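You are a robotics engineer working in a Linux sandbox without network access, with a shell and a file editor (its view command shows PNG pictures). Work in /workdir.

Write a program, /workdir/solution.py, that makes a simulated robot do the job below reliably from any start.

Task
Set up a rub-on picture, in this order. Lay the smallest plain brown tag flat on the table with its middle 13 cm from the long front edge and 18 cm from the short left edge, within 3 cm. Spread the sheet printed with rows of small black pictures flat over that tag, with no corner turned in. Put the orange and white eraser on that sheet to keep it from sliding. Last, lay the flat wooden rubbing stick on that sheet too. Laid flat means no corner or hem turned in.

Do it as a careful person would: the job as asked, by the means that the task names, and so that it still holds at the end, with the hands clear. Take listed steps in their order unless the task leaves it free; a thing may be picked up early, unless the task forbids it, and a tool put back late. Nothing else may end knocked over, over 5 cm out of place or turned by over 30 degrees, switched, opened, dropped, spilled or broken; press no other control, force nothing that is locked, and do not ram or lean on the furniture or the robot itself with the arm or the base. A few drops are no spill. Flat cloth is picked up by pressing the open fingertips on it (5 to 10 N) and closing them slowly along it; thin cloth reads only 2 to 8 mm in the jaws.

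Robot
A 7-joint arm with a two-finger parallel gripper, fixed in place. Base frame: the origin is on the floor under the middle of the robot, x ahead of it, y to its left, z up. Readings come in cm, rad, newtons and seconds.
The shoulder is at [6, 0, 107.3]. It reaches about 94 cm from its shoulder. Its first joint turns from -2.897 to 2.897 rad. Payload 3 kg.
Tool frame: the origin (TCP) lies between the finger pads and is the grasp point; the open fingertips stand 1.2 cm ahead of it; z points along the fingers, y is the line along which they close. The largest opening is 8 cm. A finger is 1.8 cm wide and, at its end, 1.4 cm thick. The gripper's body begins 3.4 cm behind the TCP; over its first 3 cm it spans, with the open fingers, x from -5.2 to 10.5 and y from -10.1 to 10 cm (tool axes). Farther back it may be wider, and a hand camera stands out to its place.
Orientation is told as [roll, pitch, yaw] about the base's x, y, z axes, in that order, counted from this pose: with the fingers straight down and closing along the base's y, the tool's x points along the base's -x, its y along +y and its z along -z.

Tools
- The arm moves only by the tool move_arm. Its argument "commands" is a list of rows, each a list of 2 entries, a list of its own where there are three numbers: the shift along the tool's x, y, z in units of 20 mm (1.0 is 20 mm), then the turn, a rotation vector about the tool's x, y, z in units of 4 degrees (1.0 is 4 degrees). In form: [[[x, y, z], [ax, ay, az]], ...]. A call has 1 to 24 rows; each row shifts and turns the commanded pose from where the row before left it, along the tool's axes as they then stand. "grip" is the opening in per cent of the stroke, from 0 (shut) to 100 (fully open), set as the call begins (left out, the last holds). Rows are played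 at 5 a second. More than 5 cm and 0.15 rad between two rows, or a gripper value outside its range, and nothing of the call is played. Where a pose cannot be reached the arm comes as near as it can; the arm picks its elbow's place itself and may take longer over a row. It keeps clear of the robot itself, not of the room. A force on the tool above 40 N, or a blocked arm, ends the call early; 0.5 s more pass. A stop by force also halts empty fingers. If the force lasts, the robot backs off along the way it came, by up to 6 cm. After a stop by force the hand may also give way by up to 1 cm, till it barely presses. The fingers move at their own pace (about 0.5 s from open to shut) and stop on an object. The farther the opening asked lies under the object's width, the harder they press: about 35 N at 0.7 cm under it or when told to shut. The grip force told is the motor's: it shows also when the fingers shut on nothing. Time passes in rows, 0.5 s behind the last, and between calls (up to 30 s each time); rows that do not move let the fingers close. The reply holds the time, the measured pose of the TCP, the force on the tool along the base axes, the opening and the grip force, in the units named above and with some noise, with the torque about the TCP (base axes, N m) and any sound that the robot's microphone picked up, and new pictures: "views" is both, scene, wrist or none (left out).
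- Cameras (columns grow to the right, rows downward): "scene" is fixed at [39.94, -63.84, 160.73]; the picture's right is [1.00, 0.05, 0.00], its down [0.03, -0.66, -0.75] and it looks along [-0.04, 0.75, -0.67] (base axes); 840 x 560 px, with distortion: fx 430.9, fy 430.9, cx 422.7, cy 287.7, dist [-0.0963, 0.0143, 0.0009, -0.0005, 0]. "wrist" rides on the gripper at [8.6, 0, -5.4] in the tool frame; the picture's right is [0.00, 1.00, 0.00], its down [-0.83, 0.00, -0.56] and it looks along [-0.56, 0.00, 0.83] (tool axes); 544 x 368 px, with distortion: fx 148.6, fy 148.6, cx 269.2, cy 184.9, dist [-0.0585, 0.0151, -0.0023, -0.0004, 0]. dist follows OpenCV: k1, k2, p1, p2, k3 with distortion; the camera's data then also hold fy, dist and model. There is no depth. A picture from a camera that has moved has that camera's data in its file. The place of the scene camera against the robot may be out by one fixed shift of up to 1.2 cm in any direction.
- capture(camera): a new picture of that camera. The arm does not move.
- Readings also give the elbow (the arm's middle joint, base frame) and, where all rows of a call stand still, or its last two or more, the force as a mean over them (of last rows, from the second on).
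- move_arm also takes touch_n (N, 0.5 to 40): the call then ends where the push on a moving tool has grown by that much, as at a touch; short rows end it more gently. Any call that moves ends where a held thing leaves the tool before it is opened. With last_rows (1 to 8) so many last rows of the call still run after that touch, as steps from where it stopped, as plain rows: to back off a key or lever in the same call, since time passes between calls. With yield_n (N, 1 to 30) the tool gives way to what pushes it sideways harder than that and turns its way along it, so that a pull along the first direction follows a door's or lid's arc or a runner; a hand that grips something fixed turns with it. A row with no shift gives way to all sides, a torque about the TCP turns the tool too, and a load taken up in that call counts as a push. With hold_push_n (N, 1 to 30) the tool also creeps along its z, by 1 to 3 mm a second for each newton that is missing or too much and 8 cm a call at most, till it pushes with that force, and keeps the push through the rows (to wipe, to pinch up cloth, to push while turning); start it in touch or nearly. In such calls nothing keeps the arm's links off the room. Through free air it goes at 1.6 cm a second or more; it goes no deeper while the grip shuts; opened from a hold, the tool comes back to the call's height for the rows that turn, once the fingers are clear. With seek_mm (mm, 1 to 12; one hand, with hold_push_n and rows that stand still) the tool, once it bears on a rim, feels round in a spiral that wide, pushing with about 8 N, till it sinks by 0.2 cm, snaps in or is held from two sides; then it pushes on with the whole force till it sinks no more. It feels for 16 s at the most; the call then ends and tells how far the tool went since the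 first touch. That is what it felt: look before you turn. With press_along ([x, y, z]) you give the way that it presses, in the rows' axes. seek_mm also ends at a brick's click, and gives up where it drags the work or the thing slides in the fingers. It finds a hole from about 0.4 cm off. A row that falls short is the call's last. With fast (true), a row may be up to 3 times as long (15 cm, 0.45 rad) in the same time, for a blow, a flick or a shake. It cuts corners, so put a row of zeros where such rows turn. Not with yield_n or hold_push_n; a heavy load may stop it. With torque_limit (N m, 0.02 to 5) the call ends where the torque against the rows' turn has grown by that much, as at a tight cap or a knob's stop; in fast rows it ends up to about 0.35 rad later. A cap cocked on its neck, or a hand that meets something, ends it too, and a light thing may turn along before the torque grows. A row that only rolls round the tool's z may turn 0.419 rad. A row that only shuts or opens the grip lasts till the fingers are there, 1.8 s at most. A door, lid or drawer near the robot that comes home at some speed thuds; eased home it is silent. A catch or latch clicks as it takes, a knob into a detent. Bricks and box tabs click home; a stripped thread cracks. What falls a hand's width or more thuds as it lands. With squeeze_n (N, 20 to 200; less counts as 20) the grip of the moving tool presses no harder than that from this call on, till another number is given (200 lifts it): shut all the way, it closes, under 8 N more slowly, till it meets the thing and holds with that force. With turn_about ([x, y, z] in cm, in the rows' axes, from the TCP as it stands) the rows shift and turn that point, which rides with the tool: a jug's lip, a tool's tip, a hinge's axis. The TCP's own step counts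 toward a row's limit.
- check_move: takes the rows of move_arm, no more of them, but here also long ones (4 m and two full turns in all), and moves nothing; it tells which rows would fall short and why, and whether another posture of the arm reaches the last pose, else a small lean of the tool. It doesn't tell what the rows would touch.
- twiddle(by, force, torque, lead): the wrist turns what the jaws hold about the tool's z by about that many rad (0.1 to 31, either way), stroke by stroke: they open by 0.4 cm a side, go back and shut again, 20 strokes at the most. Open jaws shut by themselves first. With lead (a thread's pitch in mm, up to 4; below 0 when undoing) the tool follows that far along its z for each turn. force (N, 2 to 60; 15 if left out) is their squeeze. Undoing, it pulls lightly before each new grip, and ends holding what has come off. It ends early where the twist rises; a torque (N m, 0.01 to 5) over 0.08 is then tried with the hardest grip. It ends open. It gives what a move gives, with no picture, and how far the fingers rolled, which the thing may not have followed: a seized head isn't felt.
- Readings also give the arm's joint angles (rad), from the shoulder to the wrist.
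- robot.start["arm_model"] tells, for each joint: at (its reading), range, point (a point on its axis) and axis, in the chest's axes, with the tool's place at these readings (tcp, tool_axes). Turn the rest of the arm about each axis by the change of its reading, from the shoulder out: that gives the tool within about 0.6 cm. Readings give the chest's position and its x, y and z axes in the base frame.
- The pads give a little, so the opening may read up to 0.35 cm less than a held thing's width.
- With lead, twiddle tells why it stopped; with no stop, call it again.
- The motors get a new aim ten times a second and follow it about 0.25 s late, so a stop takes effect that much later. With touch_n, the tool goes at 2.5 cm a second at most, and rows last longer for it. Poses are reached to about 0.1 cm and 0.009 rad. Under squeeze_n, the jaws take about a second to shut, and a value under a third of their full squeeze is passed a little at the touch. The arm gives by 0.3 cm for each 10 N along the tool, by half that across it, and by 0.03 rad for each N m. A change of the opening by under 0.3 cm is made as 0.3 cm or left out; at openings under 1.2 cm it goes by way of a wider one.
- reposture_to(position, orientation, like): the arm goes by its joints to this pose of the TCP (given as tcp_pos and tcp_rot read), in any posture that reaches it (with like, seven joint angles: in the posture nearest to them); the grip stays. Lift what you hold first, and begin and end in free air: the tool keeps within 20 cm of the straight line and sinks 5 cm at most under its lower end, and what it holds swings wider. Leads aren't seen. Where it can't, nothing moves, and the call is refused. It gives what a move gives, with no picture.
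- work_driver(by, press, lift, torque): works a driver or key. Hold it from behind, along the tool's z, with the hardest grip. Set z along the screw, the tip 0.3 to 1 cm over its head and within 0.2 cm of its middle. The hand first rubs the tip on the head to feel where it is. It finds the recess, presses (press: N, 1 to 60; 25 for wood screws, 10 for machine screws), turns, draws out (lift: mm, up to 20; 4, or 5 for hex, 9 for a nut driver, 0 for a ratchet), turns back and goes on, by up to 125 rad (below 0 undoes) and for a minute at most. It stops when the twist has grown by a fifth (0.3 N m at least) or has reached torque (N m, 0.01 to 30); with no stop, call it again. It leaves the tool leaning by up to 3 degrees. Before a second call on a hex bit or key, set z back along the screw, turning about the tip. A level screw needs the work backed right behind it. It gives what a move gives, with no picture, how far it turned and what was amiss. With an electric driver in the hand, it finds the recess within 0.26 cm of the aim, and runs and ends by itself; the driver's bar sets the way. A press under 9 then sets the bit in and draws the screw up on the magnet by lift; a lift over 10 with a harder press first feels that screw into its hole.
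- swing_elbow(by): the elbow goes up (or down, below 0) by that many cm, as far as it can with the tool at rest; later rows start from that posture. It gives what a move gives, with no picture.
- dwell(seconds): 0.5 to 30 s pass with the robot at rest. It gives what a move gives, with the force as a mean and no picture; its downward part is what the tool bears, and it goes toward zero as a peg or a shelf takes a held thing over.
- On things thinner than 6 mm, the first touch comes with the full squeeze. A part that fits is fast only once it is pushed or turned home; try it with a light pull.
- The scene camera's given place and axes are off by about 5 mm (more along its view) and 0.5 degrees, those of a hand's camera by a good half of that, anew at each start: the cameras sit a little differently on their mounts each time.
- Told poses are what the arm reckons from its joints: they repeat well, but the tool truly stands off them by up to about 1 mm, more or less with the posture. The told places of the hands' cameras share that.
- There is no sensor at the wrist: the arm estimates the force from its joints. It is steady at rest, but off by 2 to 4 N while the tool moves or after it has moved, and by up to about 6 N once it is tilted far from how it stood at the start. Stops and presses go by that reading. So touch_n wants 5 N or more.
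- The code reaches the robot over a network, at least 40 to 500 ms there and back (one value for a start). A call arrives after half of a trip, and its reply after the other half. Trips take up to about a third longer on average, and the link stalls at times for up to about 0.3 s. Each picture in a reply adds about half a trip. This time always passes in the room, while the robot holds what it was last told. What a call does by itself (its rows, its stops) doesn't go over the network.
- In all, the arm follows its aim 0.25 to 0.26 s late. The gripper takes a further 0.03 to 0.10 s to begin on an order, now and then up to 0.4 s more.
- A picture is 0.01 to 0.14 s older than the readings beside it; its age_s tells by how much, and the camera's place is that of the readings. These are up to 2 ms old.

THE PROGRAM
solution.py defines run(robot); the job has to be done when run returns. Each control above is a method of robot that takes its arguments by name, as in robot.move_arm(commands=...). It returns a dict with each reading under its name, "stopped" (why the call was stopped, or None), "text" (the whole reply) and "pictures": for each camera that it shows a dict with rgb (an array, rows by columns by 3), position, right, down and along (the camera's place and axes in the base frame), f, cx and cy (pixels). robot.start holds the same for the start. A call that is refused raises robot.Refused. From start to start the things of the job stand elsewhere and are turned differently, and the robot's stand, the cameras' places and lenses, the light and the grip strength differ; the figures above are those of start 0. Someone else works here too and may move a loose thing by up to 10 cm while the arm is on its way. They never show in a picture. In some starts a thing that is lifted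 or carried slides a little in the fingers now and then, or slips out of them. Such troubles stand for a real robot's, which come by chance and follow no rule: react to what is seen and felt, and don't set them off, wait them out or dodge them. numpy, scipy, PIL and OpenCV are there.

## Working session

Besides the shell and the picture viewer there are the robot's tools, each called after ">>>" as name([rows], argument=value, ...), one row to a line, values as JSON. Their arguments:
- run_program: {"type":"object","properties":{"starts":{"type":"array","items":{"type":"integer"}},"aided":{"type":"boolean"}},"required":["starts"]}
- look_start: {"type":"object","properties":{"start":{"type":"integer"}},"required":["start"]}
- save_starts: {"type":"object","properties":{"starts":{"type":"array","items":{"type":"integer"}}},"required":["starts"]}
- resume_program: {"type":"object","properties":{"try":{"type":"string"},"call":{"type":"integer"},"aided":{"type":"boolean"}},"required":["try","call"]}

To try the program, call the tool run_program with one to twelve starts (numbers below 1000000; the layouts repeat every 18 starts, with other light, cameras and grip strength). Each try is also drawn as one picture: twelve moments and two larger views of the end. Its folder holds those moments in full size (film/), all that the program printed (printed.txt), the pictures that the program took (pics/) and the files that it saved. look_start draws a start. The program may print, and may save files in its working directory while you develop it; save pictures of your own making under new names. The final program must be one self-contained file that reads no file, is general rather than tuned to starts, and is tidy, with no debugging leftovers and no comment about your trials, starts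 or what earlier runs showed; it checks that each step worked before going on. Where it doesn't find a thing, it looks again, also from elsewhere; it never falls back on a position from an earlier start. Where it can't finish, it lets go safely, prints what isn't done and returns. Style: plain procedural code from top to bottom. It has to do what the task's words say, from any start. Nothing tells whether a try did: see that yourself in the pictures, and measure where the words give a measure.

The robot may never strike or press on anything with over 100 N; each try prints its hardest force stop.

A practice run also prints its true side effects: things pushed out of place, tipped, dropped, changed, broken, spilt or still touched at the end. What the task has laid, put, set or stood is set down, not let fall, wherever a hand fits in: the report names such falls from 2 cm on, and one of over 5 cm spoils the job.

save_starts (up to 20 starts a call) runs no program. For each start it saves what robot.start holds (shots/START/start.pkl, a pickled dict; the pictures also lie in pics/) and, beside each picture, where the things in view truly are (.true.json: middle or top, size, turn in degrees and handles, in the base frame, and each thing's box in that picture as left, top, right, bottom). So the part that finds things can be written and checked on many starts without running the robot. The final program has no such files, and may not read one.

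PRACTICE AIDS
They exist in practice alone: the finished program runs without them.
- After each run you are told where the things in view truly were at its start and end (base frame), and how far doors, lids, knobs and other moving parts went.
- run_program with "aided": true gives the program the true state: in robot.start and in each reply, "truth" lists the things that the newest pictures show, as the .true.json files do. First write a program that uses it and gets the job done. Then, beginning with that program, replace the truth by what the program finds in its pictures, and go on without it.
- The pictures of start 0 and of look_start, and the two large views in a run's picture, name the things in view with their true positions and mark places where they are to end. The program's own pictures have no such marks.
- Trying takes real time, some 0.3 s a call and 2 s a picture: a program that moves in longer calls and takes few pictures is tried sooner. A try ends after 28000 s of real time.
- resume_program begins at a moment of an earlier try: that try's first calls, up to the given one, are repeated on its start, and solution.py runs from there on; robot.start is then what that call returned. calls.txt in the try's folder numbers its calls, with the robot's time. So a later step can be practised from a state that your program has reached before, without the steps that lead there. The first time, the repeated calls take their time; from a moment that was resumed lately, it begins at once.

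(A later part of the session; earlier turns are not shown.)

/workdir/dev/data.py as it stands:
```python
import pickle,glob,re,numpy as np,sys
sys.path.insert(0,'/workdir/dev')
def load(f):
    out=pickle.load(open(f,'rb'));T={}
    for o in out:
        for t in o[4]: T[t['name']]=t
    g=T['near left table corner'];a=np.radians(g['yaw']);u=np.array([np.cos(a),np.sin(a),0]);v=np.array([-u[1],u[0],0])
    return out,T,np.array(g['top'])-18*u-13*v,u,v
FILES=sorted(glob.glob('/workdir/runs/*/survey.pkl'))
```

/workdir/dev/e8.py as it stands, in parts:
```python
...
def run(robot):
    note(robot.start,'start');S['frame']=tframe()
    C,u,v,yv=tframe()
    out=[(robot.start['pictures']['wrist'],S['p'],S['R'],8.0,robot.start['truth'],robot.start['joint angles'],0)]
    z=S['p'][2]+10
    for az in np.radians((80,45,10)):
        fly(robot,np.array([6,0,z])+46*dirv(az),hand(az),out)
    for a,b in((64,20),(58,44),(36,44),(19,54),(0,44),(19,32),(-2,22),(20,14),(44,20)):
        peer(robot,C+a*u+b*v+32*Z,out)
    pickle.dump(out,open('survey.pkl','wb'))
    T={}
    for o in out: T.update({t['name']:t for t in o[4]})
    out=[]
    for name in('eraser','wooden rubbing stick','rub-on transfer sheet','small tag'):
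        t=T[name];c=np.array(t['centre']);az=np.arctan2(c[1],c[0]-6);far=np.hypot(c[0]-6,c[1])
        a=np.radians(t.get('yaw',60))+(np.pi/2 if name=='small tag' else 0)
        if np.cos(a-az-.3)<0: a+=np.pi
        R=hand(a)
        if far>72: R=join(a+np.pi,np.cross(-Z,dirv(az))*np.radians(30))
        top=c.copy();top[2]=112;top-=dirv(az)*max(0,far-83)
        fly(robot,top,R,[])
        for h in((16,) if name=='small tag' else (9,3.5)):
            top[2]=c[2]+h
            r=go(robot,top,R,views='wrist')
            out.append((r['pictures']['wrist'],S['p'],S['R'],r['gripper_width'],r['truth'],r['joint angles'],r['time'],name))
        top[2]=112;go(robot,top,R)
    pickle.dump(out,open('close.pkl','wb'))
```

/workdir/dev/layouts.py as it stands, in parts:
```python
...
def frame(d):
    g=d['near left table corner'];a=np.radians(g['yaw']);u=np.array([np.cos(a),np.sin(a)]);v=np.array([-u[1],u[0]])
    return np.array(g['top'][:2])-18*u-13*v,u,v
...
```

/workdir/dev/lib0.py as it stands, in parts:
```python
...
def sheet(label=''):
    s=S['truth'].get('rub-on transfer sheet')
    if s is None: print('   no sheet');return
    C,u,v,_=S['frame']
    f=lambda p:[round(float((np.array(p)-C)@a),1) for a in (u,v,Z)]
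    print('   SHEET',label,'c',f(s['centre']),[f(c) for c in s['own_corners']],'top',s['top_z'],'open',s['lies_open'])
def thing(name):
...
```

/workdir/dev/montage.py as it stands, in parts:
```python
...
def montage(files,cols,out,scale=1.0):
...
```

View /workdir/dev/m.png

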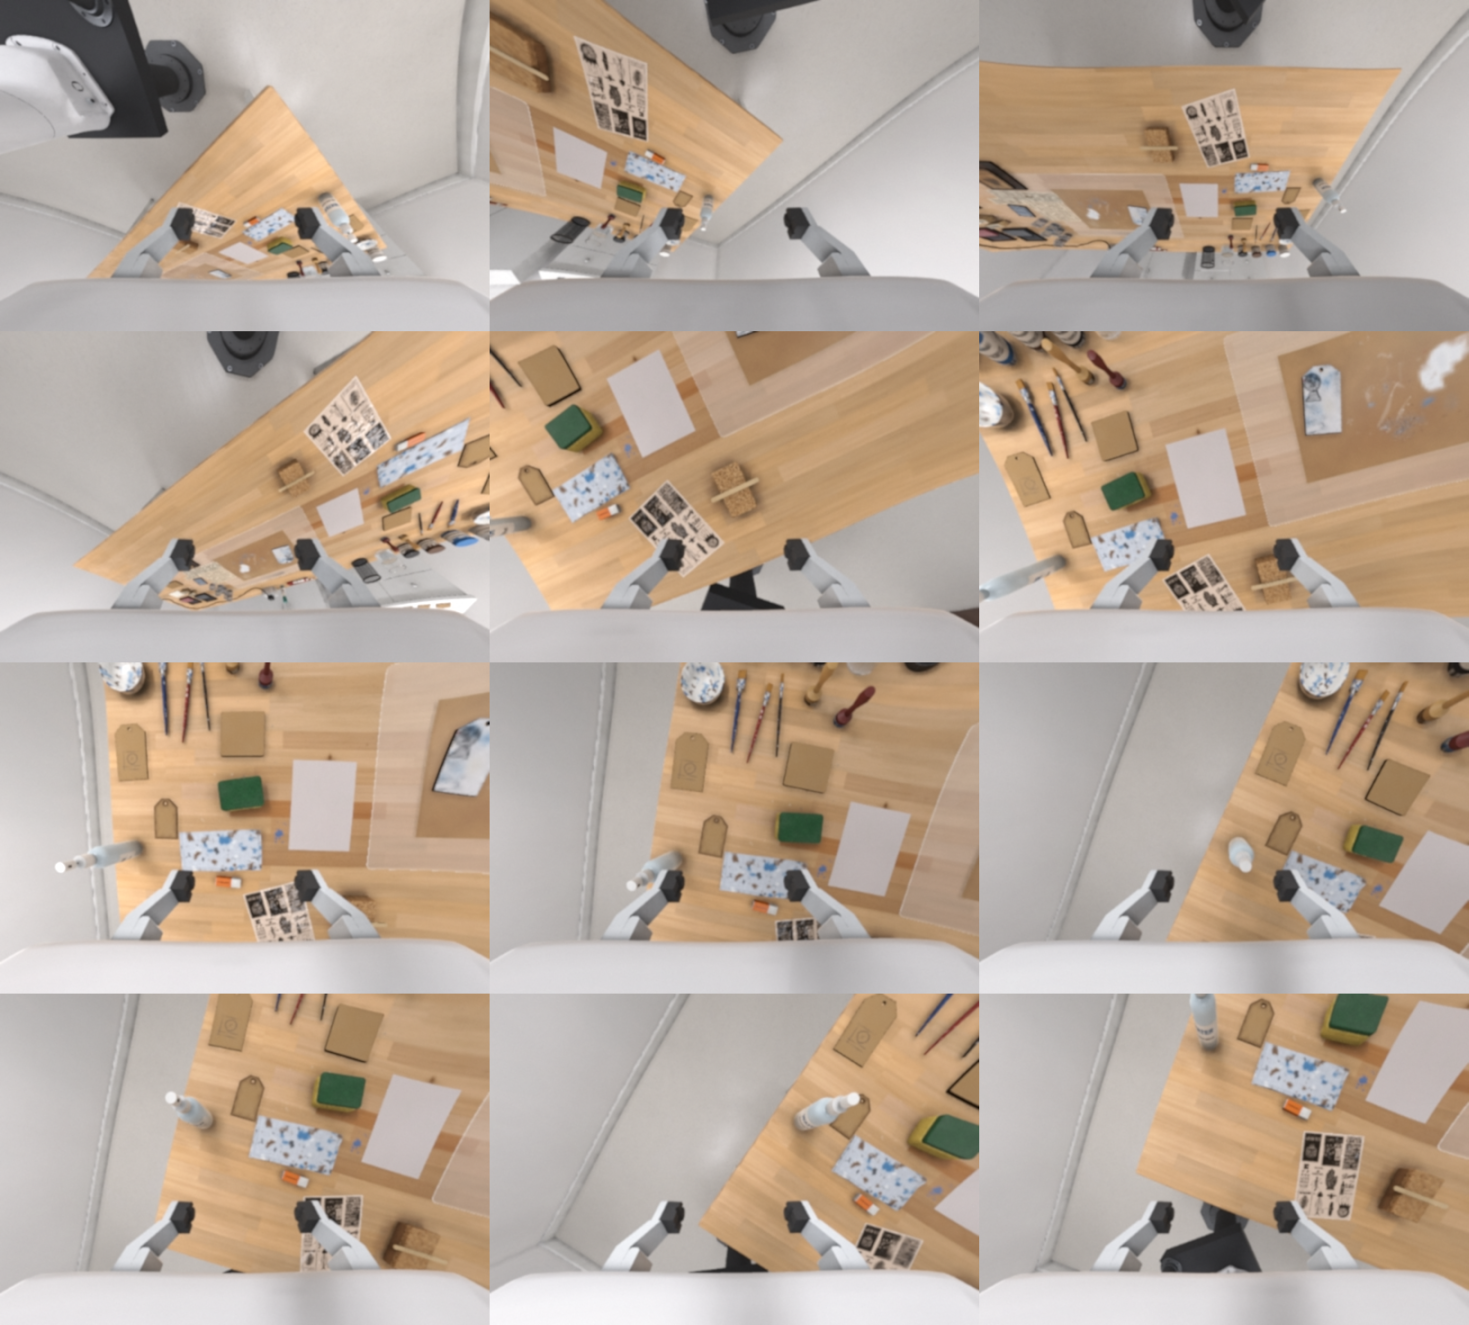

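```bash
cd /workdir; cat dev/e5.py; echo ------; cat dev/e6.py; echo; cat runs/007_start0/printed.txt | cut -c1-220 | head -70
```

```text
def run(robot):
    note(robot.start,'start');S['frame']=tframe()
    C,u,v,yv=tframe()
    g=C+18*u+13*v
    da=yv-np.pi/2+np.radians(12);d=dirv(da)
    R=hand(da)
    go(robot,g+4*Z,R);go(robot,g+2*Z,R)
    go(robot,g+.8*Z,R,step=.4,touch_n=5,label='touch')
    still(robot,3,grip=100,squeeze_n=200)
    go(robot,g+12*Z,R,views='both');thing('small tag');sheet()
    c,a=sheet_pose()
    n=dirv(a-np.pi/2)
    R=hand(a+np.pi/2)
    p=c-n*4.4
    go(robot,p+12*Z,R,views='wrist')
    press(robot,p,R)
    still(robot,4,grip=91,hold_push_n=6,views='wrist');sheet('arched')
    R=hand(da+np.pi)
    q=g+d*(5+3+1.5);q[2]=S['p'][2]
    go(robot,q,R,step=.8,hold_push_n=6,views='wrist');sheet('staged');thing('small tag')
    q=g+d*(5+3-3);q[2]=S['p'][2]
    go(robot,q,R,step=.5,hold_push_n=6,views='wrist');sheet('entered');thing('small tag')
    go(robot,S['p']+10*Z,R,step=1,views='wrist');sheet('free');thing('small tag')
    c,a=sheet_pose()
    n=dirv(a-np.pi/2);e=dirv(a)
    p=c+n*5.8
    R=hand(a+np.pi/2)
    go(robot,p+10*Z,R,grip=100)
    press(robot,p,R)
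    q=S['p']-d*4
    go(robot,q,R,step=.8,hold_push_n=6,views='wrist');sheet('half');thing('small tag')
    go(robot,S['p']+10*Z,R,step=1,views='wrist');sheet('free');thing('small tag')
    c,a=sheet_pose();e=dirv(a)
    p=c-e*8.5;R=hand(a)
    go(robot,p+10*Z,R,grip=100)
    press(robot,p,R)
    q=S['p']+g-c
    go(robot,q,R,step=.8,hold_push_n=6,views='wrist');sheet('all');thing('small tag')
    go(robot,S['p']+10*Z,R,step=1,views='wrist');sheet('free');thing('small tag')
    go(robot,g+20*Z,R,views='both');sheet('free');thing('small tag')
------
def run(robot):
    note(robot.start,'start');S['frame']=tframe()
    C,u,v,yv=tframe()
    T=lambda a,b,h=0:C+a*u+b*v+h*Z
    def leaning(yaw,tilt,toward):
        return join(yaw,np.cross(-Z,dirv(toward))*np.radians(tilt))
    def low(R):
        pts=np.array([[x,y,1.2] for x in(-.9,.9) for y in(-1.4,1.4)])@R.T
        return pts[pts[:,2]<pts[:,2].min()+.05].mean(0)
    c=T(15.8,52.3,.3);az=np.arctan2(c[1],c[0]-6)
    go(robot,T(22,36,24),hand(yv+np.pi),grip=0,views='wrist')
    R=leaning(yv+np.pi,40,az-.15)
    go(robot,c-low(R)+12*Z,R,views='wrist')
    go(robot,c-low(R)+1.5*Z,R,step=2,views='both');print(S['r']['joint angles'])
    go(robot,c-low(R)-1*Z,R,step=.4,touch_n=5,label='touch');print('expected',c-low(R));thing('small tag')
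    down=(R.T@-Z).tolist()
    still(robot,4,hold_push_n=5,press_along=down,views='wrist');thing('small tag')
    go(robot,S['p']+2.5*u-4*v,R,step=.6,hold_push_n=5,press_along=down,views='wrist');thing('small tag')
    go(robot,S['p']+16*Z,R,step=2,views='wrist');thing('small tag')
    t=S['truth']['small tag'];c=np.array(t['centre']);c[2]=90.3;c=c-3.5*dirv(np.radians(t['yaw']+90));az=np.arctan2(c[1],c[0]-6)
    R=leaning(yv+np.pi/2,17,az)
    go(robot,c-low(R)+16*Z,R,views='wrist')
    go(robot,c-low(R)+1.5*Z,R,step=2,views='both');print(S['r']['joint angles'])
    go(robot,c-low(R)-1*Z,R,step=.4,touch_n=5,label='touch');print('expected',c-low(R));thing('small tag')
    down=(R.T@-Z).tolist()
    still(robot,4,hold_push_n=5,press_along=down,views='wrist');thing('small tag')
    for k in range(3):
        go(robot,S['p']-0.5*u-8*v,R,step=.8,hold_push_n=5,press_along=down,views='wrist');thing('small tag')
    go(robot,S['p']+16*Z,R,step=2,views='wrist');thing('small tag')
    go(robot,T(40,20,20),hand(yv),views='wrist',grip=50)
    for name,h,goal in(('eraser',0,T(44,14)),('wooden rubbing stick',3,T(44,21))):
        t=S['truth'][name];c=np.array(t['centre']);c[2]=90+h;a=np.radians(t['yaw'])
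        if np.cos(a-yv-.5)<0: a+=np.pi
        R=hand(a)
        go(robot,c+10*Z,R,views='wrist',grip=50)
        go(robot,c+2.4*Z,R,views='wrist')
        go(robot,c+.5*Z,R,step=.4,touch_n=5,label='touch')
        go(robot,S['p']+(.35 if h==0 else .05)*Z,R)
        still(robot,6,grip=0,squeeze_n=20,views='wrist')
        go(robot,S['p']+1.2*Z,R,views='wrist');thing(name)
        q=goal.copy();q[2]=S['p'][2]
        go(robot,q,R);thing(name)
        go(robot,goal+2.2*Z,R)
        go(robot,goal+.5*Z,R,step=.4,touch_n=5,label='touch');thing(name)
        go(robot,S['p']+.1*Z,R)
        still(robot,3,grip=45)
        go(robot,goal+20*Z,R,views='wrist');thing(name);sheet()

start t 13.1 [14.18, 45.2, 98.98] [0.001, 0.0, 0.787] F [-0.4, 0.9, 0.6] w 5.9 21.0 q7 0.545 
go t 16.1 [14.09, 45.42, 93.97] [0.003, -0.002, -0.569] F [-0.8, 0.5, 1.9] w 5.9 20.0 q7 1.936 
go t 16.8 [14.06, 45.25, 92.02] [0.0, 0.004, -0.583] F [-0.1, 0.3, 0.2] w 5.9 20.3 q7 1.965 
touch t 18.2 [14.09, 45.33, 91.32] [0.0, 0.002, -0.578] F [-1.0, -0.1, 0.8] w 5.9 20.1 q7 1.976 stopped in row 4: the force on the tool changed by as much a
still t 19.6 [14.09, 45.33, 91.32] [-0.002, 0.002, -0.578] F [-1.1, 0.0, 0.8] w 8.01 0.2 q7 1.974 
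go t 20.7 [14.06, 45.26, 101.99] [0.0, 0.003, -0.578] F [-1.3, 0.5, 0.2] w 8.01 0.1 q7 1.871 
    small tag [18.0, 13.0, 0.1] -123.0 0 [90.0, 90.3]
   SHEET  c [45.1, 17.0, 0.0] [[41.1, 4.8, 0.1], [55.2, 9.2, 0.0], [49.0, 29.2, 0.0], [34.9, 24.8, 0.1]] top 90.1 open 1.0
go t 26.2 [30.22, 32.75, 102.06] [0.0, 0.002, 2.301] F [-0.8, 0.7, 1.0] w 8.01 0.1 q7 -1.302 
go t 27.3 [32.28, 31.14, 102.06] [0.0, 0.002, 2.662] F [0.1, 1.8, 0.6] w 8.01 0.0 q7 -1.698 
go t 28.5 [32.19, 31.06, 92.26] [0.004, 0.0, 2.648] F [-0.7, 0.2, 1.4] w 8.01 0.0 q7 -1.721 
touch t 29.9 [32.22, 31.1, 91.36] [-0.002, 0.005, 2.654] F [0.1, 1.3, 3.7] w 8.01 0.1 q7 -1.726 stopped in row 4: the force on the tool changed by as much a
still t 31.3 [32.19, 31.12, 91.36] [0.0, 0.005, 2.654] F [-0.5, -0.2, 5.5] w 8.01 0.0 q7 -1.726 
still t 32.9 [32.21, 31.13, 91.36] [0.0, 0.003, 2.656] F [-0.9, -0.3, 6.8] w 7.33 0.5 q7 -1.73 
   SHEET arched c [45.0, 17.0, 0.2] [[40.8, 5.0, 0.1], [55.1, 9.1, 0.0], [49.0, 29.1, 0.0], [34.9, 24.5, 0.1]] top 91.2 open 1.0
go t 36.8 [22.04, 40.12, 91.36] [0.0, 0.002, 2.569] F [0.4, -0.4, 6.9] w 7.33 0.4 q7 -1.37 
   SHEET staged c [31.6, 15.8, 0.2] [[26.3, 4.2, 0.1], [40.9, 7.1, 0.0], [36.5, 27.6, 0.0], [22.1, 24.3, 0.1]] top 91.1 open 1.0
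    small tag [18.0, 13.0, 0.1] -123.0 0 [90.0, 90.3]
go t 39.2 [18.32, 42.54, 91.34] [-0.002, 0.002, 2.562] F [1.6, -0.7, 6.0] w 7.33 0.1 q7 -1.269 
   SHEET entered c [27.3, 14.9, 0.2] [[22.0, 3.3, 0.1], [36.5, 6.1, 0.0], [32.3, 26.6, 0.0], [17.9, 23.3, 0.1]] top 91.2 open 1.0
    small tag [16.7, 13.1, 0.1] -125.0 0 [90.0, 90.3]
go t 41.8 [18.16, 42.47, 101.14] [-0.002, 0.002, 2.562] F [-0.6, 1.3, -1.2] w 7.31 0.0 q7 -1.267 
   SHEET free c [27.3, 14.8, 0.1] [[22.2, 3.0, 0.0], [36.7, 6.1, 0.0], [32.4, 26.6, 0.0], [17.9, 23.6, 0.1]] top 90.4 open 1.0
    small tag [16.7, 13.2, 0.1] -125.0 0 [90.0, 90.3]
go t 43.0 [26.92, 36.99, 100.0] [0.003, -0.007, 2.571] F [-0.7, 1.8, 0.5] w 8.01 0.1 q7 -1.489 
go t 44.0 [26.84, 36.84, 92.21] [-0.003, 0.001, 2.562] F [-0.6, 0.4, 1.5] w 8.01 0.1 q7 -1.485 
touch t 45.4 [26.77, 36.86, 91.35] [-0.002, 0.002, 2.56] F [0.7, 0.9, 2.3] w 8.01 0.0 q7 -1.487 stopped in row 4: the force on the tool changed by as much a
still t 46.8 [26.77, 36.88, 91.35] [0.0, 0.0, 2.56] F [0.1, 0.0, 4.6] w 8.01 0.1 q7 -1.489 
go t 48.4 [23.48, 39.08, 91.35] [-0.002, 0.002, 2.56] F [0.7, -0.7, 5.3] w 8.01 0.1 q7 -1.401 
   SHEET half c [23.4, 14.1, 0.1] [[18.2, 2.3, 0.0], [32.7, 5.4, 0.0], [28.5, 25.9, 0.0], [14.0, 22.8, 0.0]] top 90.5 open 1.0
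    small tag [16.7, 13.2, 0.1] -125.0 0 [90.0, 90.3]
go t 50.9 [23.39, 39.05, 101.1] [-0.002, 0.002, 2.56] F [1.2, 1.4, 0.7] w 8.01 0.1 q7 -1.395 
   SHEET free c [23.4, 14.1, 0.1] [[18.2, 2.3, 0.0], [32.7, 5.4, 0.0], [28.5, 25.9, 0.0], [14.0, 22.9, 0.0]] top 90.5 open 1.0
    small tag [16.7, 13.2, 0.1] -125.0 0 [90.0, 90.3]
go t 54.3 [14.06, 35.15, 100.01] [0.0, 0.005, 0.99] F [0.1, 0.3, 1.1] w 8.01 0.0 q7 0.213 
go t 55.5 [14.01, 35.23, 92.25] [0.006, 0.0, 0.995] F [-0.2, -0.1, 0.6] w 8.01 0.2 q7 0.22 
touch t 56.9 [14.05, 35.28, 91.34] [0.0, -0.005, 0.984] F [0.5, 0.7, 2.5] w 8.01 0.0 q7 0.241 stopped in row 4: the force on the tool changed by as much a
still t 58.2 [13.98, 35.28, 91.34] [0.0, 0.0, 0.985] F [0.3, -0.4, 6.0] w 7.98 0.0 q7 0.239 
go t 60.2 [9.48, 38.24, 91.35] [0.0, 0.0, 0.985] F [1.0, -0.2, 4.9] w 7.98 0.0 q7 0.375 
   SHEET all c [18.0, 13.0, 0.2] [[12.9, 1.3, 0.0], [27.3, 4.2, 0.0], [23.2, 24.8, 0.0], [8.7, 21.8, 0.0]] top 90.4 open 1.0
    small tag [16.7, 13.2, 0.1] -125.0 0 [90.0, 90.3]
go t 62.8 [9.39, 38.22, 101.16] [0.0, -0.002, 0.985] F [0.7, -0.4, -1.1] w 8.01 0.0 q7 0.33 
   SHEET free c [18.1, 13.1, 0.2] [[12.9, 1.3, 0.0], [27.4, 4.2, 0.0], [23.2, 24.8, 0.0], [8.7, 21.8, 0.0]] top 90.4 open 1.0
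    small tag [16.7, 13.2, 0.1] -125.0 0 [90.0, 90.3]
go t 64.2 [14.12, 45.36, 110.01] [0.0, 0.0, 0.993] F [-0.1, 0.2, -0.7] w 8.01 0.0 q7 0.307 
   SHEET free c [18.1, 13.1, 0.2] [[12.9, 1.3, 0.0], [27.4, 4.2, 0.0], [23.2, 24.8, 0.0], [8.7, 21.8, 0.0]] top 90.4 open 1.0
    small tag [16.7, 13.2, 0.1] -125.0 0 [90.0, 90.3]
```

```bash
cd /workdir; mkdir -p src; cat > src/a_head.py <<'E'
"""Sets up a rub-on picture: tag on its spot, printed sheet over it, eraser and stick on the sheet.

Lengths are in cm, angles in rad. Once the table is found, everything is told in its frame: the
origin is the near left corner of its top, x runs along the front edge, y along the left edge.
"""
import cv2
import numpy as np
from scipy import ndimage, optimize, sparse
from scipy.sparse import csgraph
from scipy.spatial.transform import Rotation

GOAL = np.array([18.0, 13.0])

# Length, width and thickness of the things of the job.
SIZE = {'tag': (10.0, 6.0, 0.3), 'sheet': (21.0, 14.8, 0.0),
        'eraser': (6.2, 2.2, 1.2), 'stick': (11.4, 1.0, 0.2)}

UP = np.array([0.0, 0.0, 1.0])
FINGERS_DOWN = np.diag([-1.0, 1.0, -1.0])
CAMERA = np.array([8.6, 0.0, -5.4])

state = {}


# ---------------------------------------------------------------- geometry

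def heading(angle):
    return np.array([np.cos(angle), np.sin(angle)])


def angle_of(vector):
    return np.arctan2(vector[1], vector[0])


def wrap(angle, period=2 * np.pi):
    return (angle + period / 2) % period - period / 2


def turned(angle):
    return Rotation.from_rotvec(angle * UP).as_matrix()


def placed(points, pose):
    """Points given in a thing's own axes, with the thing at pose (x, y, angle)."""
    c, s = np.cos(pose[2]), np.sin(pose[2])
    return np.asarray(points, float) @ np.array([[c, s], [-s, c]]) + pose[:2]


def own_axes(points, pose):
    return placed(np.asarray(points, float) - pose[:2], np.array([0, 0, -pose[2]]))


def lattice(*spans, step):
    """Points that fill the box with these (low, high) spans, its faces included."""
    axes = [np.linspace(a, b, int(np.ceil((b - a) / step)) + 1) for a, b in spans]
    return np.stack(np.meshgrid(*axes, indexing='ij'), -1).reshape(-1, len(spans))


def finger_boxes(opening):
    half = opening / 2
    boxes = [((-0.9, 0.9), (half, half + 1.4), (-0.8, 1.2)),
             ((-1.0, 1.0), (half, half + 2.1), (-2.0, -0.8)),
             ((-1.1, 1.1), (half + 0.4, half + 2.8), (-3.4, -2.0))]
    return boxes + [(x, (-y[1], -y[0]), z) for x, y, z in boxes]

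E
cat > src/b_see.py <<'E'

# ---------------------------------------------------------------- pictures

def project(view, points):
    """Pixel column, pixel row and depth of points."""
    x, y, depth = np.moveaxis((points - view['position']) @ view['axes'], -1, 0)
    x, y = x / np.maximum(depth, 0.1), y / np.maximum(depth, 0.1)
    k1, k2, p1, p2, k3 = view['dist']
    r = np.minimum(x * x + y * y, 9.0)
    gain = 1 + r * (k1 + r * (k2 + r * k3))
    return (view['cx'] + view['f'] * (x * gain + 2 * p1 * x * y + p2 * (r + 2 * x * x)),
            view['cy'] + view['fy'] * (y * gain + p1 * (r + 2 * y * y) + 2 * p2 * x * y), depth)


def make_view(picture, position, rotation, opening):
    """A picture in three channels (lightness, redness, yellowness; logarithmic, with the
    table's wood at zero), blank where the hand is in the way. Poses are in the base frame."""
    view = {key: picture[key] for key in ('f', 'fy', 'cx', 'cy', 'dist')}
    view['position'] = np.array(picture['position'], float)
    view['axes'] = np.array([picture['right'], picture['down'], picture['along']], float).T
    hidden = np.zeros(picture['rgb'].shape[:2], np.uint8)
    for box in finger_boxes(opening) + [((-2.0, 2.2), (-10.5, 10.5), (-8.0, -3.3))]:
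        column, row, _ = project(view, lattice(*box, step=1.0) @ rotation.T + position)
        hull = cv2.convexHull(np.int32(np.stack([column, row], -1)))
        cv2.fillConvexPoly(hidden, hull, 1)
    hidden = cv2.dilate(hidden, np.ones((15, 15), np.uint8)) > 0
    red, green, blue = np.moveaxis(np.log(picture['rgb'].astype(np.float32) + 4), -1, 0)
    colour = np.dstack([(red + green + blue) / 3, red - green, green - blue])
    free = colour[~hidden]
    warmth = free[:, 1] + free[:, 2]
    wood = free[(warmth > 0.35) & (warmth < 0.9) & (free[:, 0] > 4.0)]
    colour -= np.median(wood if len(wood) > 500 else free, axis=0)
    colour[hidden] = np.nan
    view['colour'] = colour
    return view


def move_view(view, origin, angle):
    """Tells the view's camera in a frame that has this origin and is turned by this angle."""
    view['position'] = turned(-angle) @ (view['position'] - origin)
    view['axes'] = turned(-angle) @ view['axes']


def make_grid(low, high, step):
    xs, ys = (np.arange(a, b + step / 2, step) for a, b in zip(low, high))
    return {'low': np.array(low, float), 'step': step,
            'xy': np.stack(np.meshgrid(xs, ys), -1)}


def read(image, grid, points, outside=np.nan):
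    """Values of an image that lies on the grid, at these points."""
    cells = np.moveaxis((points - grid['low']) / grid['step'], -1, 0)[::-1]
    return ndimage.map_coordinates(image, cells, order=1, cval=outside, output=np.float32)


def from_above(view, grid, height):
    """What the view shows of the level plane at this height; NaN where it shows nothing."""
    points = np.dstack([grid['xy'], np.full(grid['xy'].shape[:2], height)])
    column, row, depth = project(view, points)
    image = cv2.remap(view['colour'], np.float32(column), np.float32(row), cv2.INTER_LINEAR,
                      borderMode=cv2.BORDER_CONSTANT, borderValue=(np.nan,) * 3)
    ray = points - view['position']
    image[(depth < 1) | (np.hypot(ray[..., 0], ray[..., 1]) > -2.2 * ray[..., 2])] = np.nan
    return image


def blur(image, cells):
    """Gaussian blur that leaves blanks blank and doesn't spread them."""
    known = np.isfinite(image)
    total = cv2.GaussianBlur(np.where(known, image, 0).astype(np.float32), (0, 0), cells)
    weight = cv2.GaussianBlur(known.astype(np.float32), (0, 0), cells)
    return np.where(known, total / np.maximum(weight, 1e-6), np.nan)


def middle_value(images):
    """Median over a stack of images, blanks left out."""
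    stack = np.sort(images, axis=0)
    count = np.isfinite(stack).sum(0, keepdims=True)
    low = np.take_along_axis(stack, np.maximum(count - 1, 0) // 2, 0)
    high = np.take_along_axis(stack, count // 2, 0)
    return (low[0] + high[0]) / 2


def disc(cells):
    size = 2 * int(round(cells)) + 1
    return cv2.getStructuringElement(cv2.MORPH_ELLIPSE, (size, size))


def warmth_of(image):
    return image[..., 1] + image[..., 2]


# ---------------------------------------------------------------- the table

def table_height(views, grid, heights):
    """The height at which the views agree best about the details on the wooden top."""
    scores = []
    for height in heights:
        details = []
        for view in views:
            image = from_above(view, grid, height)
            detail = blur(image[..., 0], 0.8) - blur(image[..., 0], 3)
            details.append(np.where(blur(warmth_of(image), 8) > -0.3, detail, np.nan))
        details = np.clip(details, -0.3, 0.3)
        shared = (np.isfinite(details).sum(0) - 1) * np.nansum(details ** 2, 0)
        scores.append((np.nansum(details, 0) ** 2 - np.nansum(details ** 2, 0)).sum()
                      / max(shared.sum(), 1e-6))
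    return heights[int(np.argmax(scores))]


def table_corner(views, grid, height, stand):
    """Near left corner of the top and the direction of its front edge, or None.

    The table's sides show only from outside, so the top is what no view takes for floor."""
    warmth = np.array([blur(warmth_of(from_above(v, grid, height)), 0.7) for v in views])
    seen = np.isfinite(warmth).any(0)
    warmth = np.sort(warmth, axis=0)
    warmth = np.where(np.isfinite(warmth[3]), warmth[1], warmth[0])
    labels, count = ndimage.label(cv2.morphologyEx(np.uint8(warmth > -0.24), cv2.MORPH_OPEN, disc(2)))
    if count == 0:
        return None
    top = ndimage.binary_fill_holes(labels == 1 + np.argmax(np.bincount(labels.ravel())[1:]))
    rim = top & ~ndimage.binary_erosion(top) & ndimage.binary_erosion(seen, iterations=3)
    smooth = blur(np.float32(top), 2.5)
    inward = np.stack(np.gradient(smooth)[::-1], -1)[rim]
    inward /= np.maximum(np.linalg.norm(inward, axis=1, keepdims=True), 1e-6)
    points = grid['xy'][rim] - inward * grid['step'] / 2

    def straight_edge(direction):
        offsets = np.sort(points[inward @ direction > 0.9] @ direction)
        if len(offsets) == 0:
            return 0, 0.0
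        counts = np.searchsorted(offsets, offsets + 0.9) - np.arange(len(offsets))
        first = int(np.argmax(counts))
        return counts[first] * grid['step'], offsets[first:first + counts[first]].mean()

    best, most = None, 0
    for angle in np.radians(np.arange(-180, 180, 0.25)):
        along, across = heading(angle), heading(angle + np.pi / 2)
        (left_length, left), (front_length, front) = straight_edge(along), straight_edge(across)
        if (min(left_length, front_length) > 12 and left_length + front_length > most
                and stand @ across < front and stand @ along > left):
            best, most = np.append(left * along + front * across, angle), left_length + front_length
    return best

E
cat > dev/t1.py <<'E'
import sys,time;sys.path.insert(0,'/workdir/dev')
from data import *;from montage import montage
exec(open('/workdir/src/a_head.py').read()+open('/workdir/src/b_see.py').read())
ims=[]
for f in FILES:
    out,T,C,u,v=load(f)
    t=time.time()
    V=[make_view(o[0],o[1],o[2],o[3]) for o in out]
    g=make_grid((-50,-50),(95,95),0.8)
    z=table_height(V[:4],g,np.arange(60,112,2.));z=table_height(V[:4],g,z+np.arange(-2,2.1,.25))
    g=make_grid((-50,-50),(95,95),0.4)
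    c=table_corner(V[:4],g,z,np.zeros(2));t1=time.time()-t
    a=np.arctan2(u[1],u[0])
    def err(c): return np.round([(c[:2]-C[:2])@u[:2],(c[:2]-C[:2])@v[:2],np.degrees(c[2]-a)],2)
    e1=err(c)
    for w in V: move_view(w,np.array([c[0],c[1],z]),c[2])
    g=make_grid((-10,-10),(75,70),0.4)
    z2=table_height(V[4:],g,np.arange(-1.5,1.6,.1))
    g=make_grid((-10,-10),(85,70),0.25)
    c2=table_corner(V[4:],g,z2,own_axes(np.zeros(2),c))
    cc=np.append(placed(c2[:2],c),c[2]+c2[2])
    print(f[-24:-11],z,e1,round(t1,1),round(z+z2,2),err(cc),round(time.time()-t,1))
    im=out[5][0]['rgb'][:,:,::-1].copy();im[np.isnan(V[5]['colour'][...,0])]//=2;ims.append(im)
montage(ims[:6],3,'/workdir/dev/m.png',.8)
E
python dev/t1.py
```

```text
s/009_start11 90.0 [0.29 0.15 0.  ] 1.9 90.0 [ 0.21  0.35 -0.25] 4.9
s/009_start13 90.5 [0.52 0.28 0.  ] 1.9 90.2 [0.41 0.08 0.  ] 4.9
ns/009_start5 91.25 [ 0.82  0.08 -0.25] 1.7 90.15 [ 0.85 -0.11 -0.25] 3.8
ns/009_start7 89.75 [0.17 0.04 0.  ] 1.2 89.95 [0.23 0.15 0.  ] 3.3
s/010_start19 91.0 [ 1.11 -0.34  0.  ] 1.3 90.8 [ 0.3   0.5  -0.25] 3.9
s/010_start21 89.75 [ 0.77  0.34 -0.5 ] 1.5 89.95 [-0.14  0.24  0.25] 3.6
s/010_start22 90.0 [ 0.37  0.42 -0.5 ] 1.3 90.1 [ 0.37 -0.23  0.25] 4.0
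s/010_start26 89.75 [ 0.33  0.35 -0.25] 1.7 89.95 [-0.18  0.02 -0.  ] 4.5
s/010_start30 90.0 [ 0.76 -0.38 -0.25] 1.7 90.1 [ 0.42  0.34 -0.25] 4.5
s/010_start32 90.0 [ 0.36  0.22 -0.25] 1.7 89.9 [ 0.15  0.1  -0.25] 4.5
s/010_start33 89.75 [ 0.09  0.29 -0.25] 1.7 89.95 [ 0.06  0.1  -0.25] 4.4
s/010_start34 90.0 [ 0.5   0.47 -0.5 ] 1.7 90.1 [-0.13  0.04  0.  ] 4.4
```

View /workdir/dev/m.png

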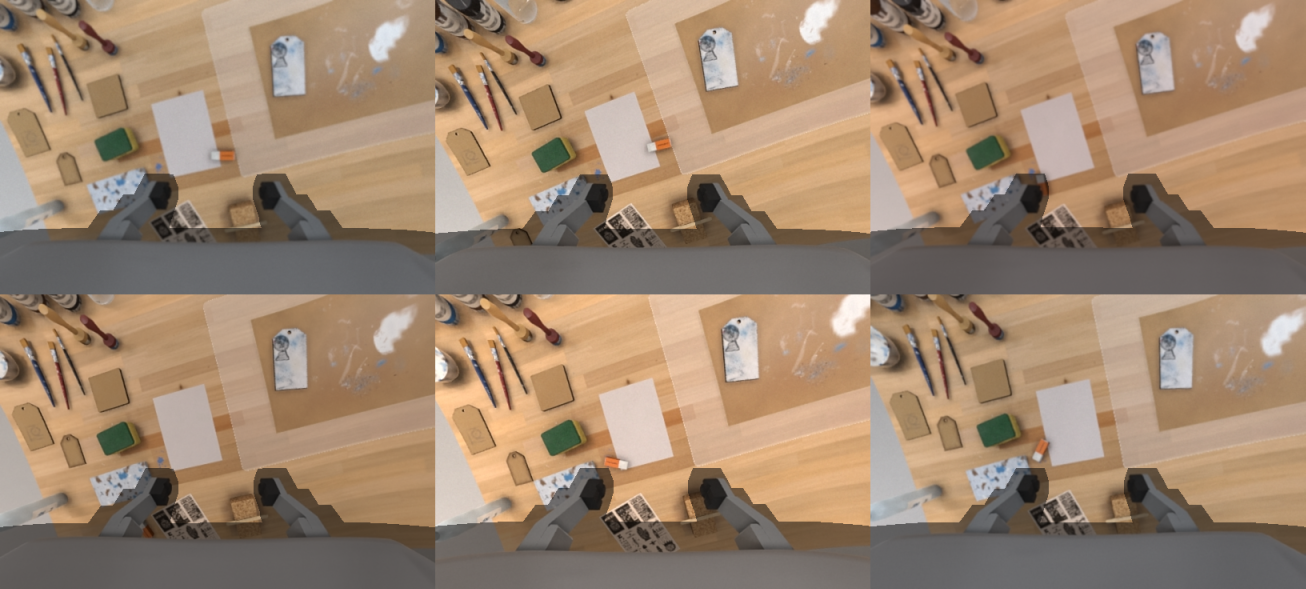

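```bash
cd /workdir; cat > dev/common.py <<'E'
import sys,time,glob;sys.path.insert(0,'/workdir/dev')
from data import *;from montage import montage
import warnings
for _f in sorted(glob.glob('/workdir/src/[a-z]_*.py')): exec(compile(open(_f).read(),_f,'exec'))
def views_of(f,close=False):
    out,T,C,u,v=load(f);a=np.arctan2(u[1],u[0])
    if close: out=pickle.load(open(f.replace('survey','close'),'rb'))
    V=[make_view(o[0],o[1],o[2],o[3]) for o in out]
    for w,o in zip(V,out):
        move_view(w,C,a);w['rgb']=o[0]['rgb'];w['truth']=poses({t['name']:t for t in o[4]},C,a);w['name']=o[-1]
    return V,poses(T,C,a)
def poses(T,C,a):
    P={};f=lambda p:(turned(-a)@(np.array(p)-C))
    for k,n,off in(('tag','small tag',90),('eraser','eraser',0),('stick','wooden rubbing stick',0)):
        if n in T: P[k]=np.append(f(T[n]['centre'])[:2],np.radians(T[n]['yaw']+off)-a)
    s=T.get('rub-on transfer sheet')
    if s:
        oc=np.array([f(c) for c in s['own_corners']]);e=oc[3]-oc[0]+oc[2]-oc[1];P['sheet']=np.append(oc.mean(0)[:2],angle_of(e))
    return P
def show(im,gain=1):
    im=np.nan_to_num(im,nan=-3)+np.array([5.0,.23,.34]);L,a,b=np.moveaxis(im,-1,0)
    g=L-(a-b)/3;out=np.dstack([g-b,g,g+a])
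    return np.uint8(np.clip(np.exp(out)-4,0,255))[::-1].copy()
def grey(im,lo,hi):
    return cv2.cvtColor(np.uint8(np.clip((np.nan_to_num(im,nan=lo)-lo)/(hi-lo),0,1)*255)[::-1].copy(),cv2.COLOR_GRAY2BGR)
E
cat > dev/t2.py <<'E'
exec(open('/workdir/dev/common.py').read())
ims=[]
for f in FILES[4:10]:
    V,P=views_of(f);print(load(f)[2])
    g=make_grid((-2,-2),(76,72),0.2)
    M=middle_value([from_above(w,g,0) for w in V[4:]])
    ims.append(show(M))
montage(ims,3,'/workdir/dev/m.png',1.2)
E
python dev/t2.py
```

```text
[-7.82031022 48.83553391 90.        ]
[-7.82031022 55.83553391 90.        ]
[-0.72031022 55.83553391 90.        ]
[-7.82031022 55.83553391 90.        ]
[-4.22031022 59.43553391 90.        ]
[-7.82031022 62.93553391 90.        ]
```

View /workdir/dev/m.png

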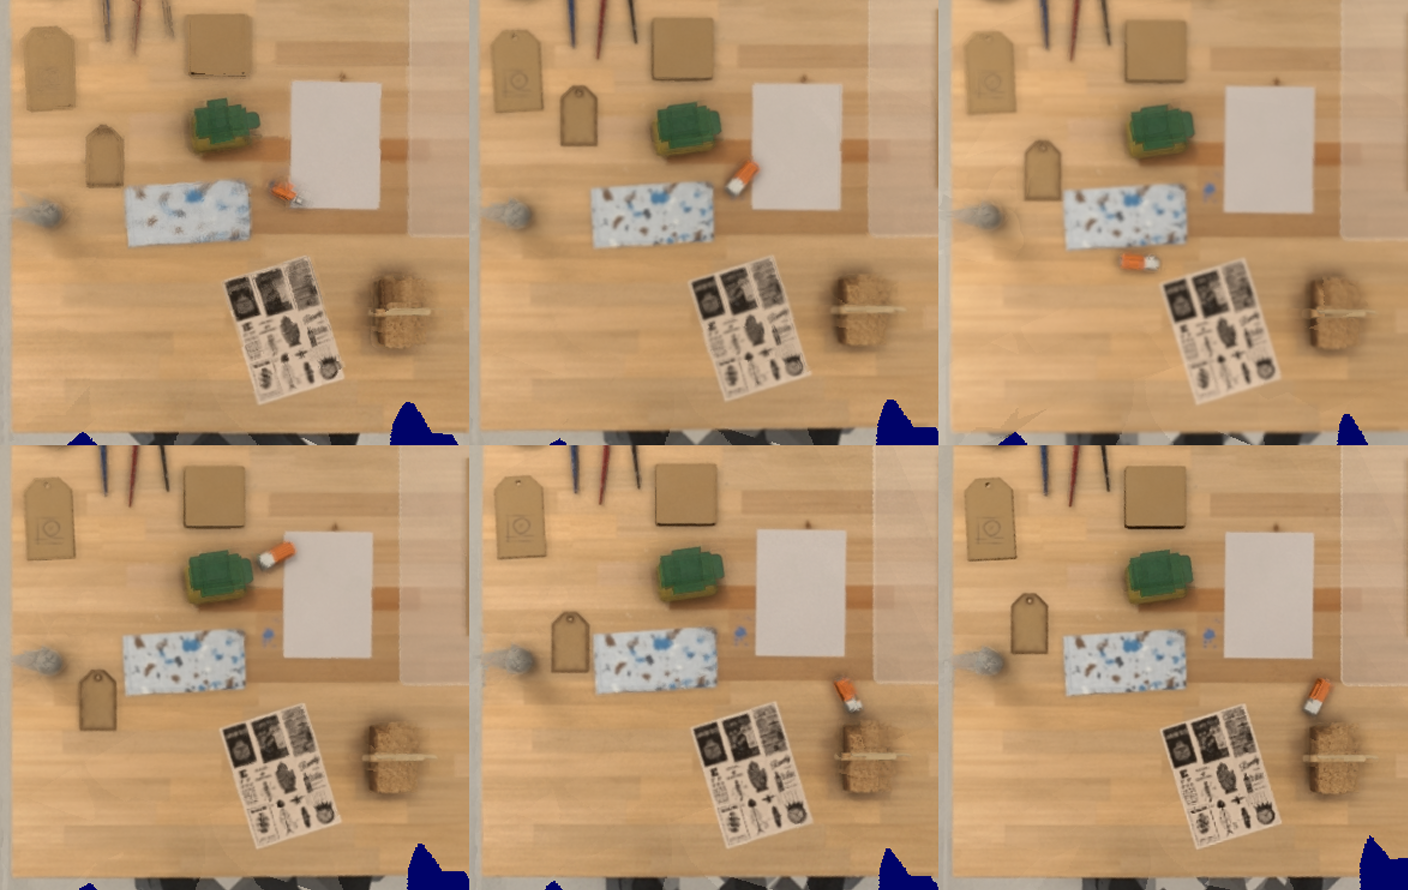

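```bash
cd /workdir; cat > src/c_cal.py <<'E'

def remount(view, error):
    """Corrects the view's camera by a shift and a turn, both told in the camera's own axes."""
    view['position'] = view['position'] + view['axes'] @ error[:3]
    view['axes'] = view['axes'] @ Rotation.from_rotvec(error[3:6]).as_matrix()


def mount_error(views, grid):
    """The camera's shift and turn on its mount and the table's height that make the views agree."""
    lightness = np.array([from_above(view, grid, 0.0)[..., 0] for view in views])
    details = np.array([blur(image, 1.2) - blur(image, 5) for image in lightness])
    images = np.uint8(np.clip(128 + 250 * np.nan_to_num([middle_value(details), *details]), 0, 255))
    marks = cv2.goodFeaturesToTrack(images[0], 150, 0.01, 10, blockSize=7)
    numbers, rays, places, axes = [], [], [], []
    for view, image, detail in zip(views, images[1:], details):
        found, tracked, _ = cv2.calcOpticalFlowPyrLK(images[0], image, marks, None, winSize=(17, 17), maxLevel=1)
        for number in np.flatnonzero(tracked):
            mark, spot = marks[number, 0], found[number, 0]
            patches = cv2.getRectSubPix(images[0], (17, 17), mark), cv2.getRectSubPix(image, (17, 17), spot)
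            if (np.isfinite(cv2.getRectSubPix(np.float32(detail), (21, 21), spot)).all()
                    and cv2.matchTemplate(*patches, cv2.TM_CCOEFF_NORMED)[0, 0] > 0.75):
                numbers.append(number)
                rays.append((np.append(grid['low'] + grid['step'] * spot, 0) - view['position']) @ view['axes'])
                places.append(view['position'])
                axes.append(view['axes'])
    if len(numbers) < 60:
        return np.zeros(7)
    numbers, rays, places, axes = map(np.array, (numbers, rays, places, axes))
    counts = np.bincount(numbers)[numbers]
    usual = np.array([0.3, 0.3, 0.3, 0.006, 0.006, 0.006, 1.0])

    def scatter(scaled):
        error = scaled * usual
        origins = places + axes @ error[:3]
        ways = np.einsum('nij,nj->ni', axes, Rotation.from_rotvec(error[3:6]).apply(rays))
        hits = (origins + ways * (error[6] - origins[:, 2:]) / ways[:, 2:])[:, :2]
        offsets = [hit - np.bincount(numbers, hit)[numbers] / counts for hit in hits.T]
        return np.concatenate([*offsets, 0.05 * scaled])

    return optimize.least_squares(scatter, np.zeros(7), loss='cauchy', f_scale=0.1).x * usual

E
cat > dev/t3.py <<'E'
exec(open('/workdir/dev/common.py').read())
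ims=[]
for f in FILES:
    V,P=views_of(f);t=time.time()
    g=make_grid((1,1),(76,72),0.2)
    tot=np.zeros(7)
    for k in range(2):
        e=mount_error(V,g);tot+=e
        for w in V: remount(w,e);move_view(w,e[6]*UP,0)
        print(f[-24:-11],np.round(tot[:3],2),np.round(np.degrees(tot[3:6]),2),round(tot[6],2),round(time.time()-t,1))
    g=make_grid((-10,-10),(85,70),0.25)
    c=table_corner(V[4:],g,0,np.array([48,-30]));print('    corner',np.round(c[:2],2),round(np.degrees(c[2]),2))
    g=make_grid((-2,-2),(76,72),0.2)
    M=middle_value([from_above(w,g,0) for w in V[4:]])
    ims.append(show(M))
montage(ims[4:10],3,'/workdir/dev/m.png',1.2)
E
python dev/t3.py
```

```text
s/009_start11 [ 0.03  0.18 -0.53] [-0.09 -0.04 -0.03] 0.56 0.7
s/009_start11 [ 0.02  0.18 -0.56] [-0.08 -0.03 -0.04] 0.58 1.3
    corner [0.25 0.18] -0.25
s/009_start13 [-0.15 -0.1   0.16] [0.09 0.27 0.06] -0.03 1.0
s/009_start13 [-0.14 -0.1   0.18] [0.09 0.26 0.06] -0.04 2.1
    corner [0.44 0.34] -0.25
ns/009_start5 [ 0.14 -0.9   1.84] [ 0.45 -0.36  0.02] -2.11 0.6
ns/009_start5 [ 0.15 -0.93  1.92] [ 0.44 -0.37  0.02] -2.19 1.2
    corner [-0.12  0.73] -0.25
ns/009_start7 [ 0.08 -0.16 -0.07] [-0.31  0.09 -0.17] -0.08 0.9
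ns/009_start7 [ 0.08 -0.14 -0.07] [-0.29  0.09 -0.17] -0.07 1.5
    corner [0.16 0.19] -0.25
s/010_start19 [-0.1   0.03  0.93] [-0.17  0.12  0.13] -0.14 0.7
s/010_start19 [-0.09  0.02  0.97] [-0.17  0.1   0.13] -0.15 1.6
    corner [0.54 0.09] 0.0
s/010_start21 [0.3  0.11 0.08] [-0.3   0.22  0.13] -0.14 0.8
s/010_start21 [0.3  0.12 0.09] [-0.28  0.22  0.13] -0.14 1.5
    corner [0.33 0.13] 0.0
s/010_start22 [-0.16 -0.06 -0.18] [-0.04  0.38 -0.02] 0.26 0.9
s/010_start22 [-0.18 -0.06 -0.16] [-0.04  0.39 -0.02] 0.24 2.0
    corner [ 0.4  -0.01] 0.0
s/010_start26 [ 0.19 -0.09 -0.05] [-0.    0.21 -0.  ] -0.08 1.1
s/010_start26 [ 0.19 -0.08 -0.05] [0.01 0.22 0.  ] -0.09 1.8
    corner [0.23 0.06] 0.0
s/010_start30 [0.37 0.3  0.29] [-0.03 -0.24 -0.04] -0.09 0.6
s/010_start30 [0.37 0.3  0.31] [-0.03 -0.23 -0.05] -0.12 1.3
    corner [0.46 0.02] -0.25
s/010_start32 [ 0.09 -0.04 -0.21] [-0.03  0.01 -0.07] 0.09 0.9
s/010_start32 [ 0.09 -0.03 -0.24] [-0.04  0.01 -0.07] 0.12 1.6
    corner [0.23 0.14] -0.25
s/010_start33 [ 0.1   0.1  -0.01] [0.2  0.01 0.12] -0.04 0.7
s/010_start33 [ 0.1   0.12 -0.04] [0.2  0.02 0.12] -0.01 1.2
    corner [0.37 0.  ] 0.0
s/010_start34 [0.35 0.04 0.1 ] [ 0.12  0.12 -0.1 ] -0.05 0.7
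s/010_start34 [0.34 0.04 0.1 ] [ 0.12  0.13 -0.1 ] -0.03 1.4
    corner [0.19 0.18] -0.25
```

View /workdir/dev/m.png

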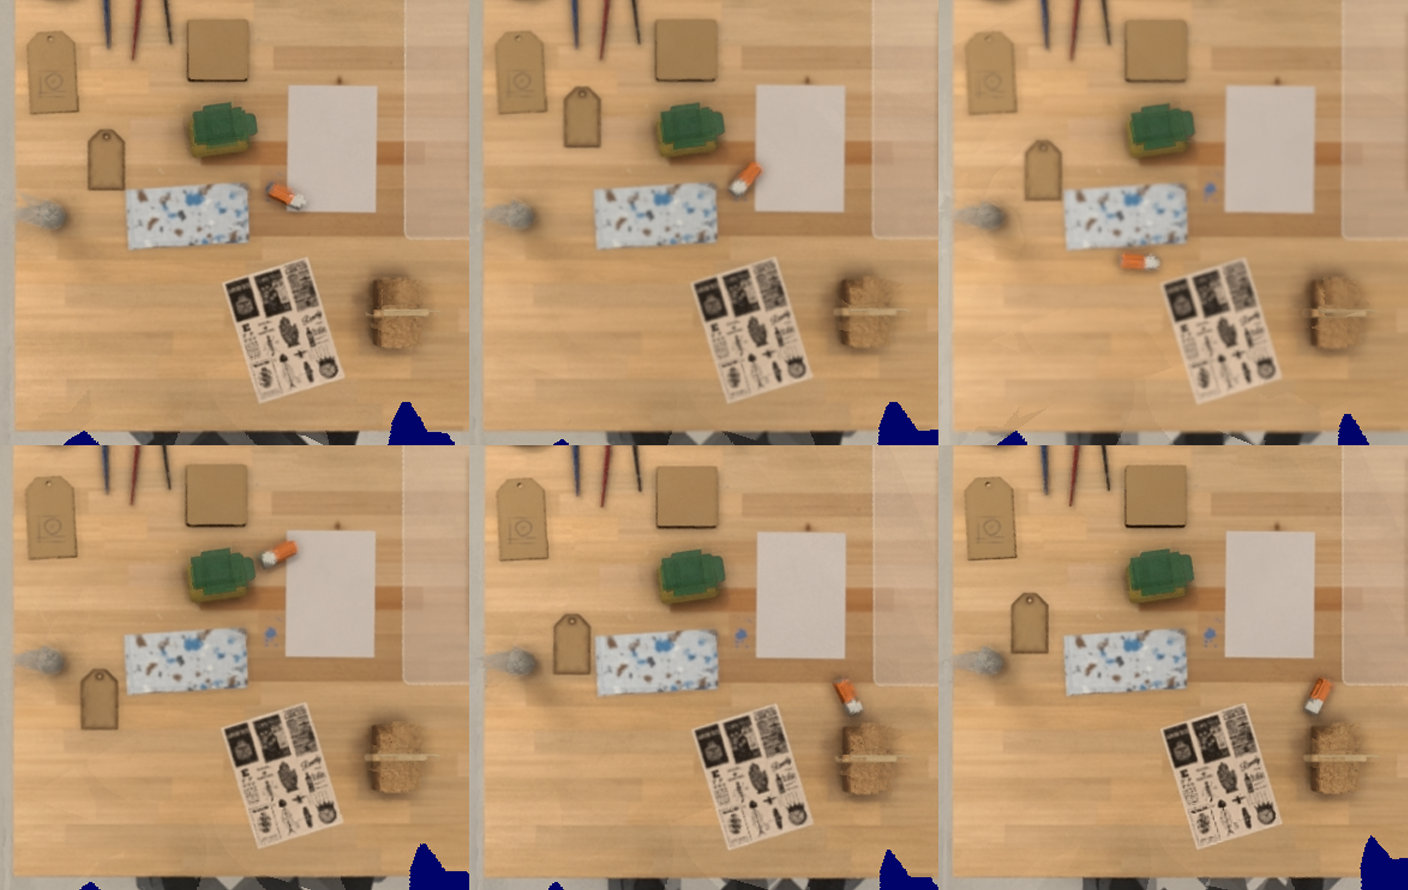

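```bash
cd /workdir; cat >> dev/common.py <<'E'
import os
def calibrated(f):
    V,P=views_of(f);cf=f.replace('survey.pkl','cal.npy')
    if not os.path.exists(cf): np.save(cf,mount_error(V,make_grid((1,1),(76,72),0.2)))
    e=np.load(cf)
    W=views_of(f,True)[0] if os.path.exists(f.replace('survey','close')) else []
    for w in V+W: remount(w,e);move_view(w,e[6]*UP,0)
    return V,W,P
NAMES={'eraser':'eraser','wooden rubbing stick':'stick','rub-on transfer sheet':'sheet','small tag':'tag'}
E
cat > dev/t4.py <<'E'
exec(open('/workdir/dev/common.py').read())
A={k:[] for k in SIZE}
for f in FILES[4:]:
    V,W,P=calibrated(f)
    for w in W[::2]:
        k=NAMES[w['name']];p=w['truth'][k];h={'tag':.3,'sheet':0,'eraser':1.2,'stick':3.2}[k]
        R=12 if k=='sheet' else 7
        g=make_grid((-R,-R*.7),(R,R*.7),R/140);g['xy']=placed(g['xy'],p)
        A[k].append(from_above(w,g,h))
ims=[]
for k in A: ims+=[show(a) for a in A[k]][:7]+[show(middle_value(A[k]))]
montage(ims,4,'/workdir/dev/m.png',1.0)
E
python dev/t4.py
```

```text
(no output)
```

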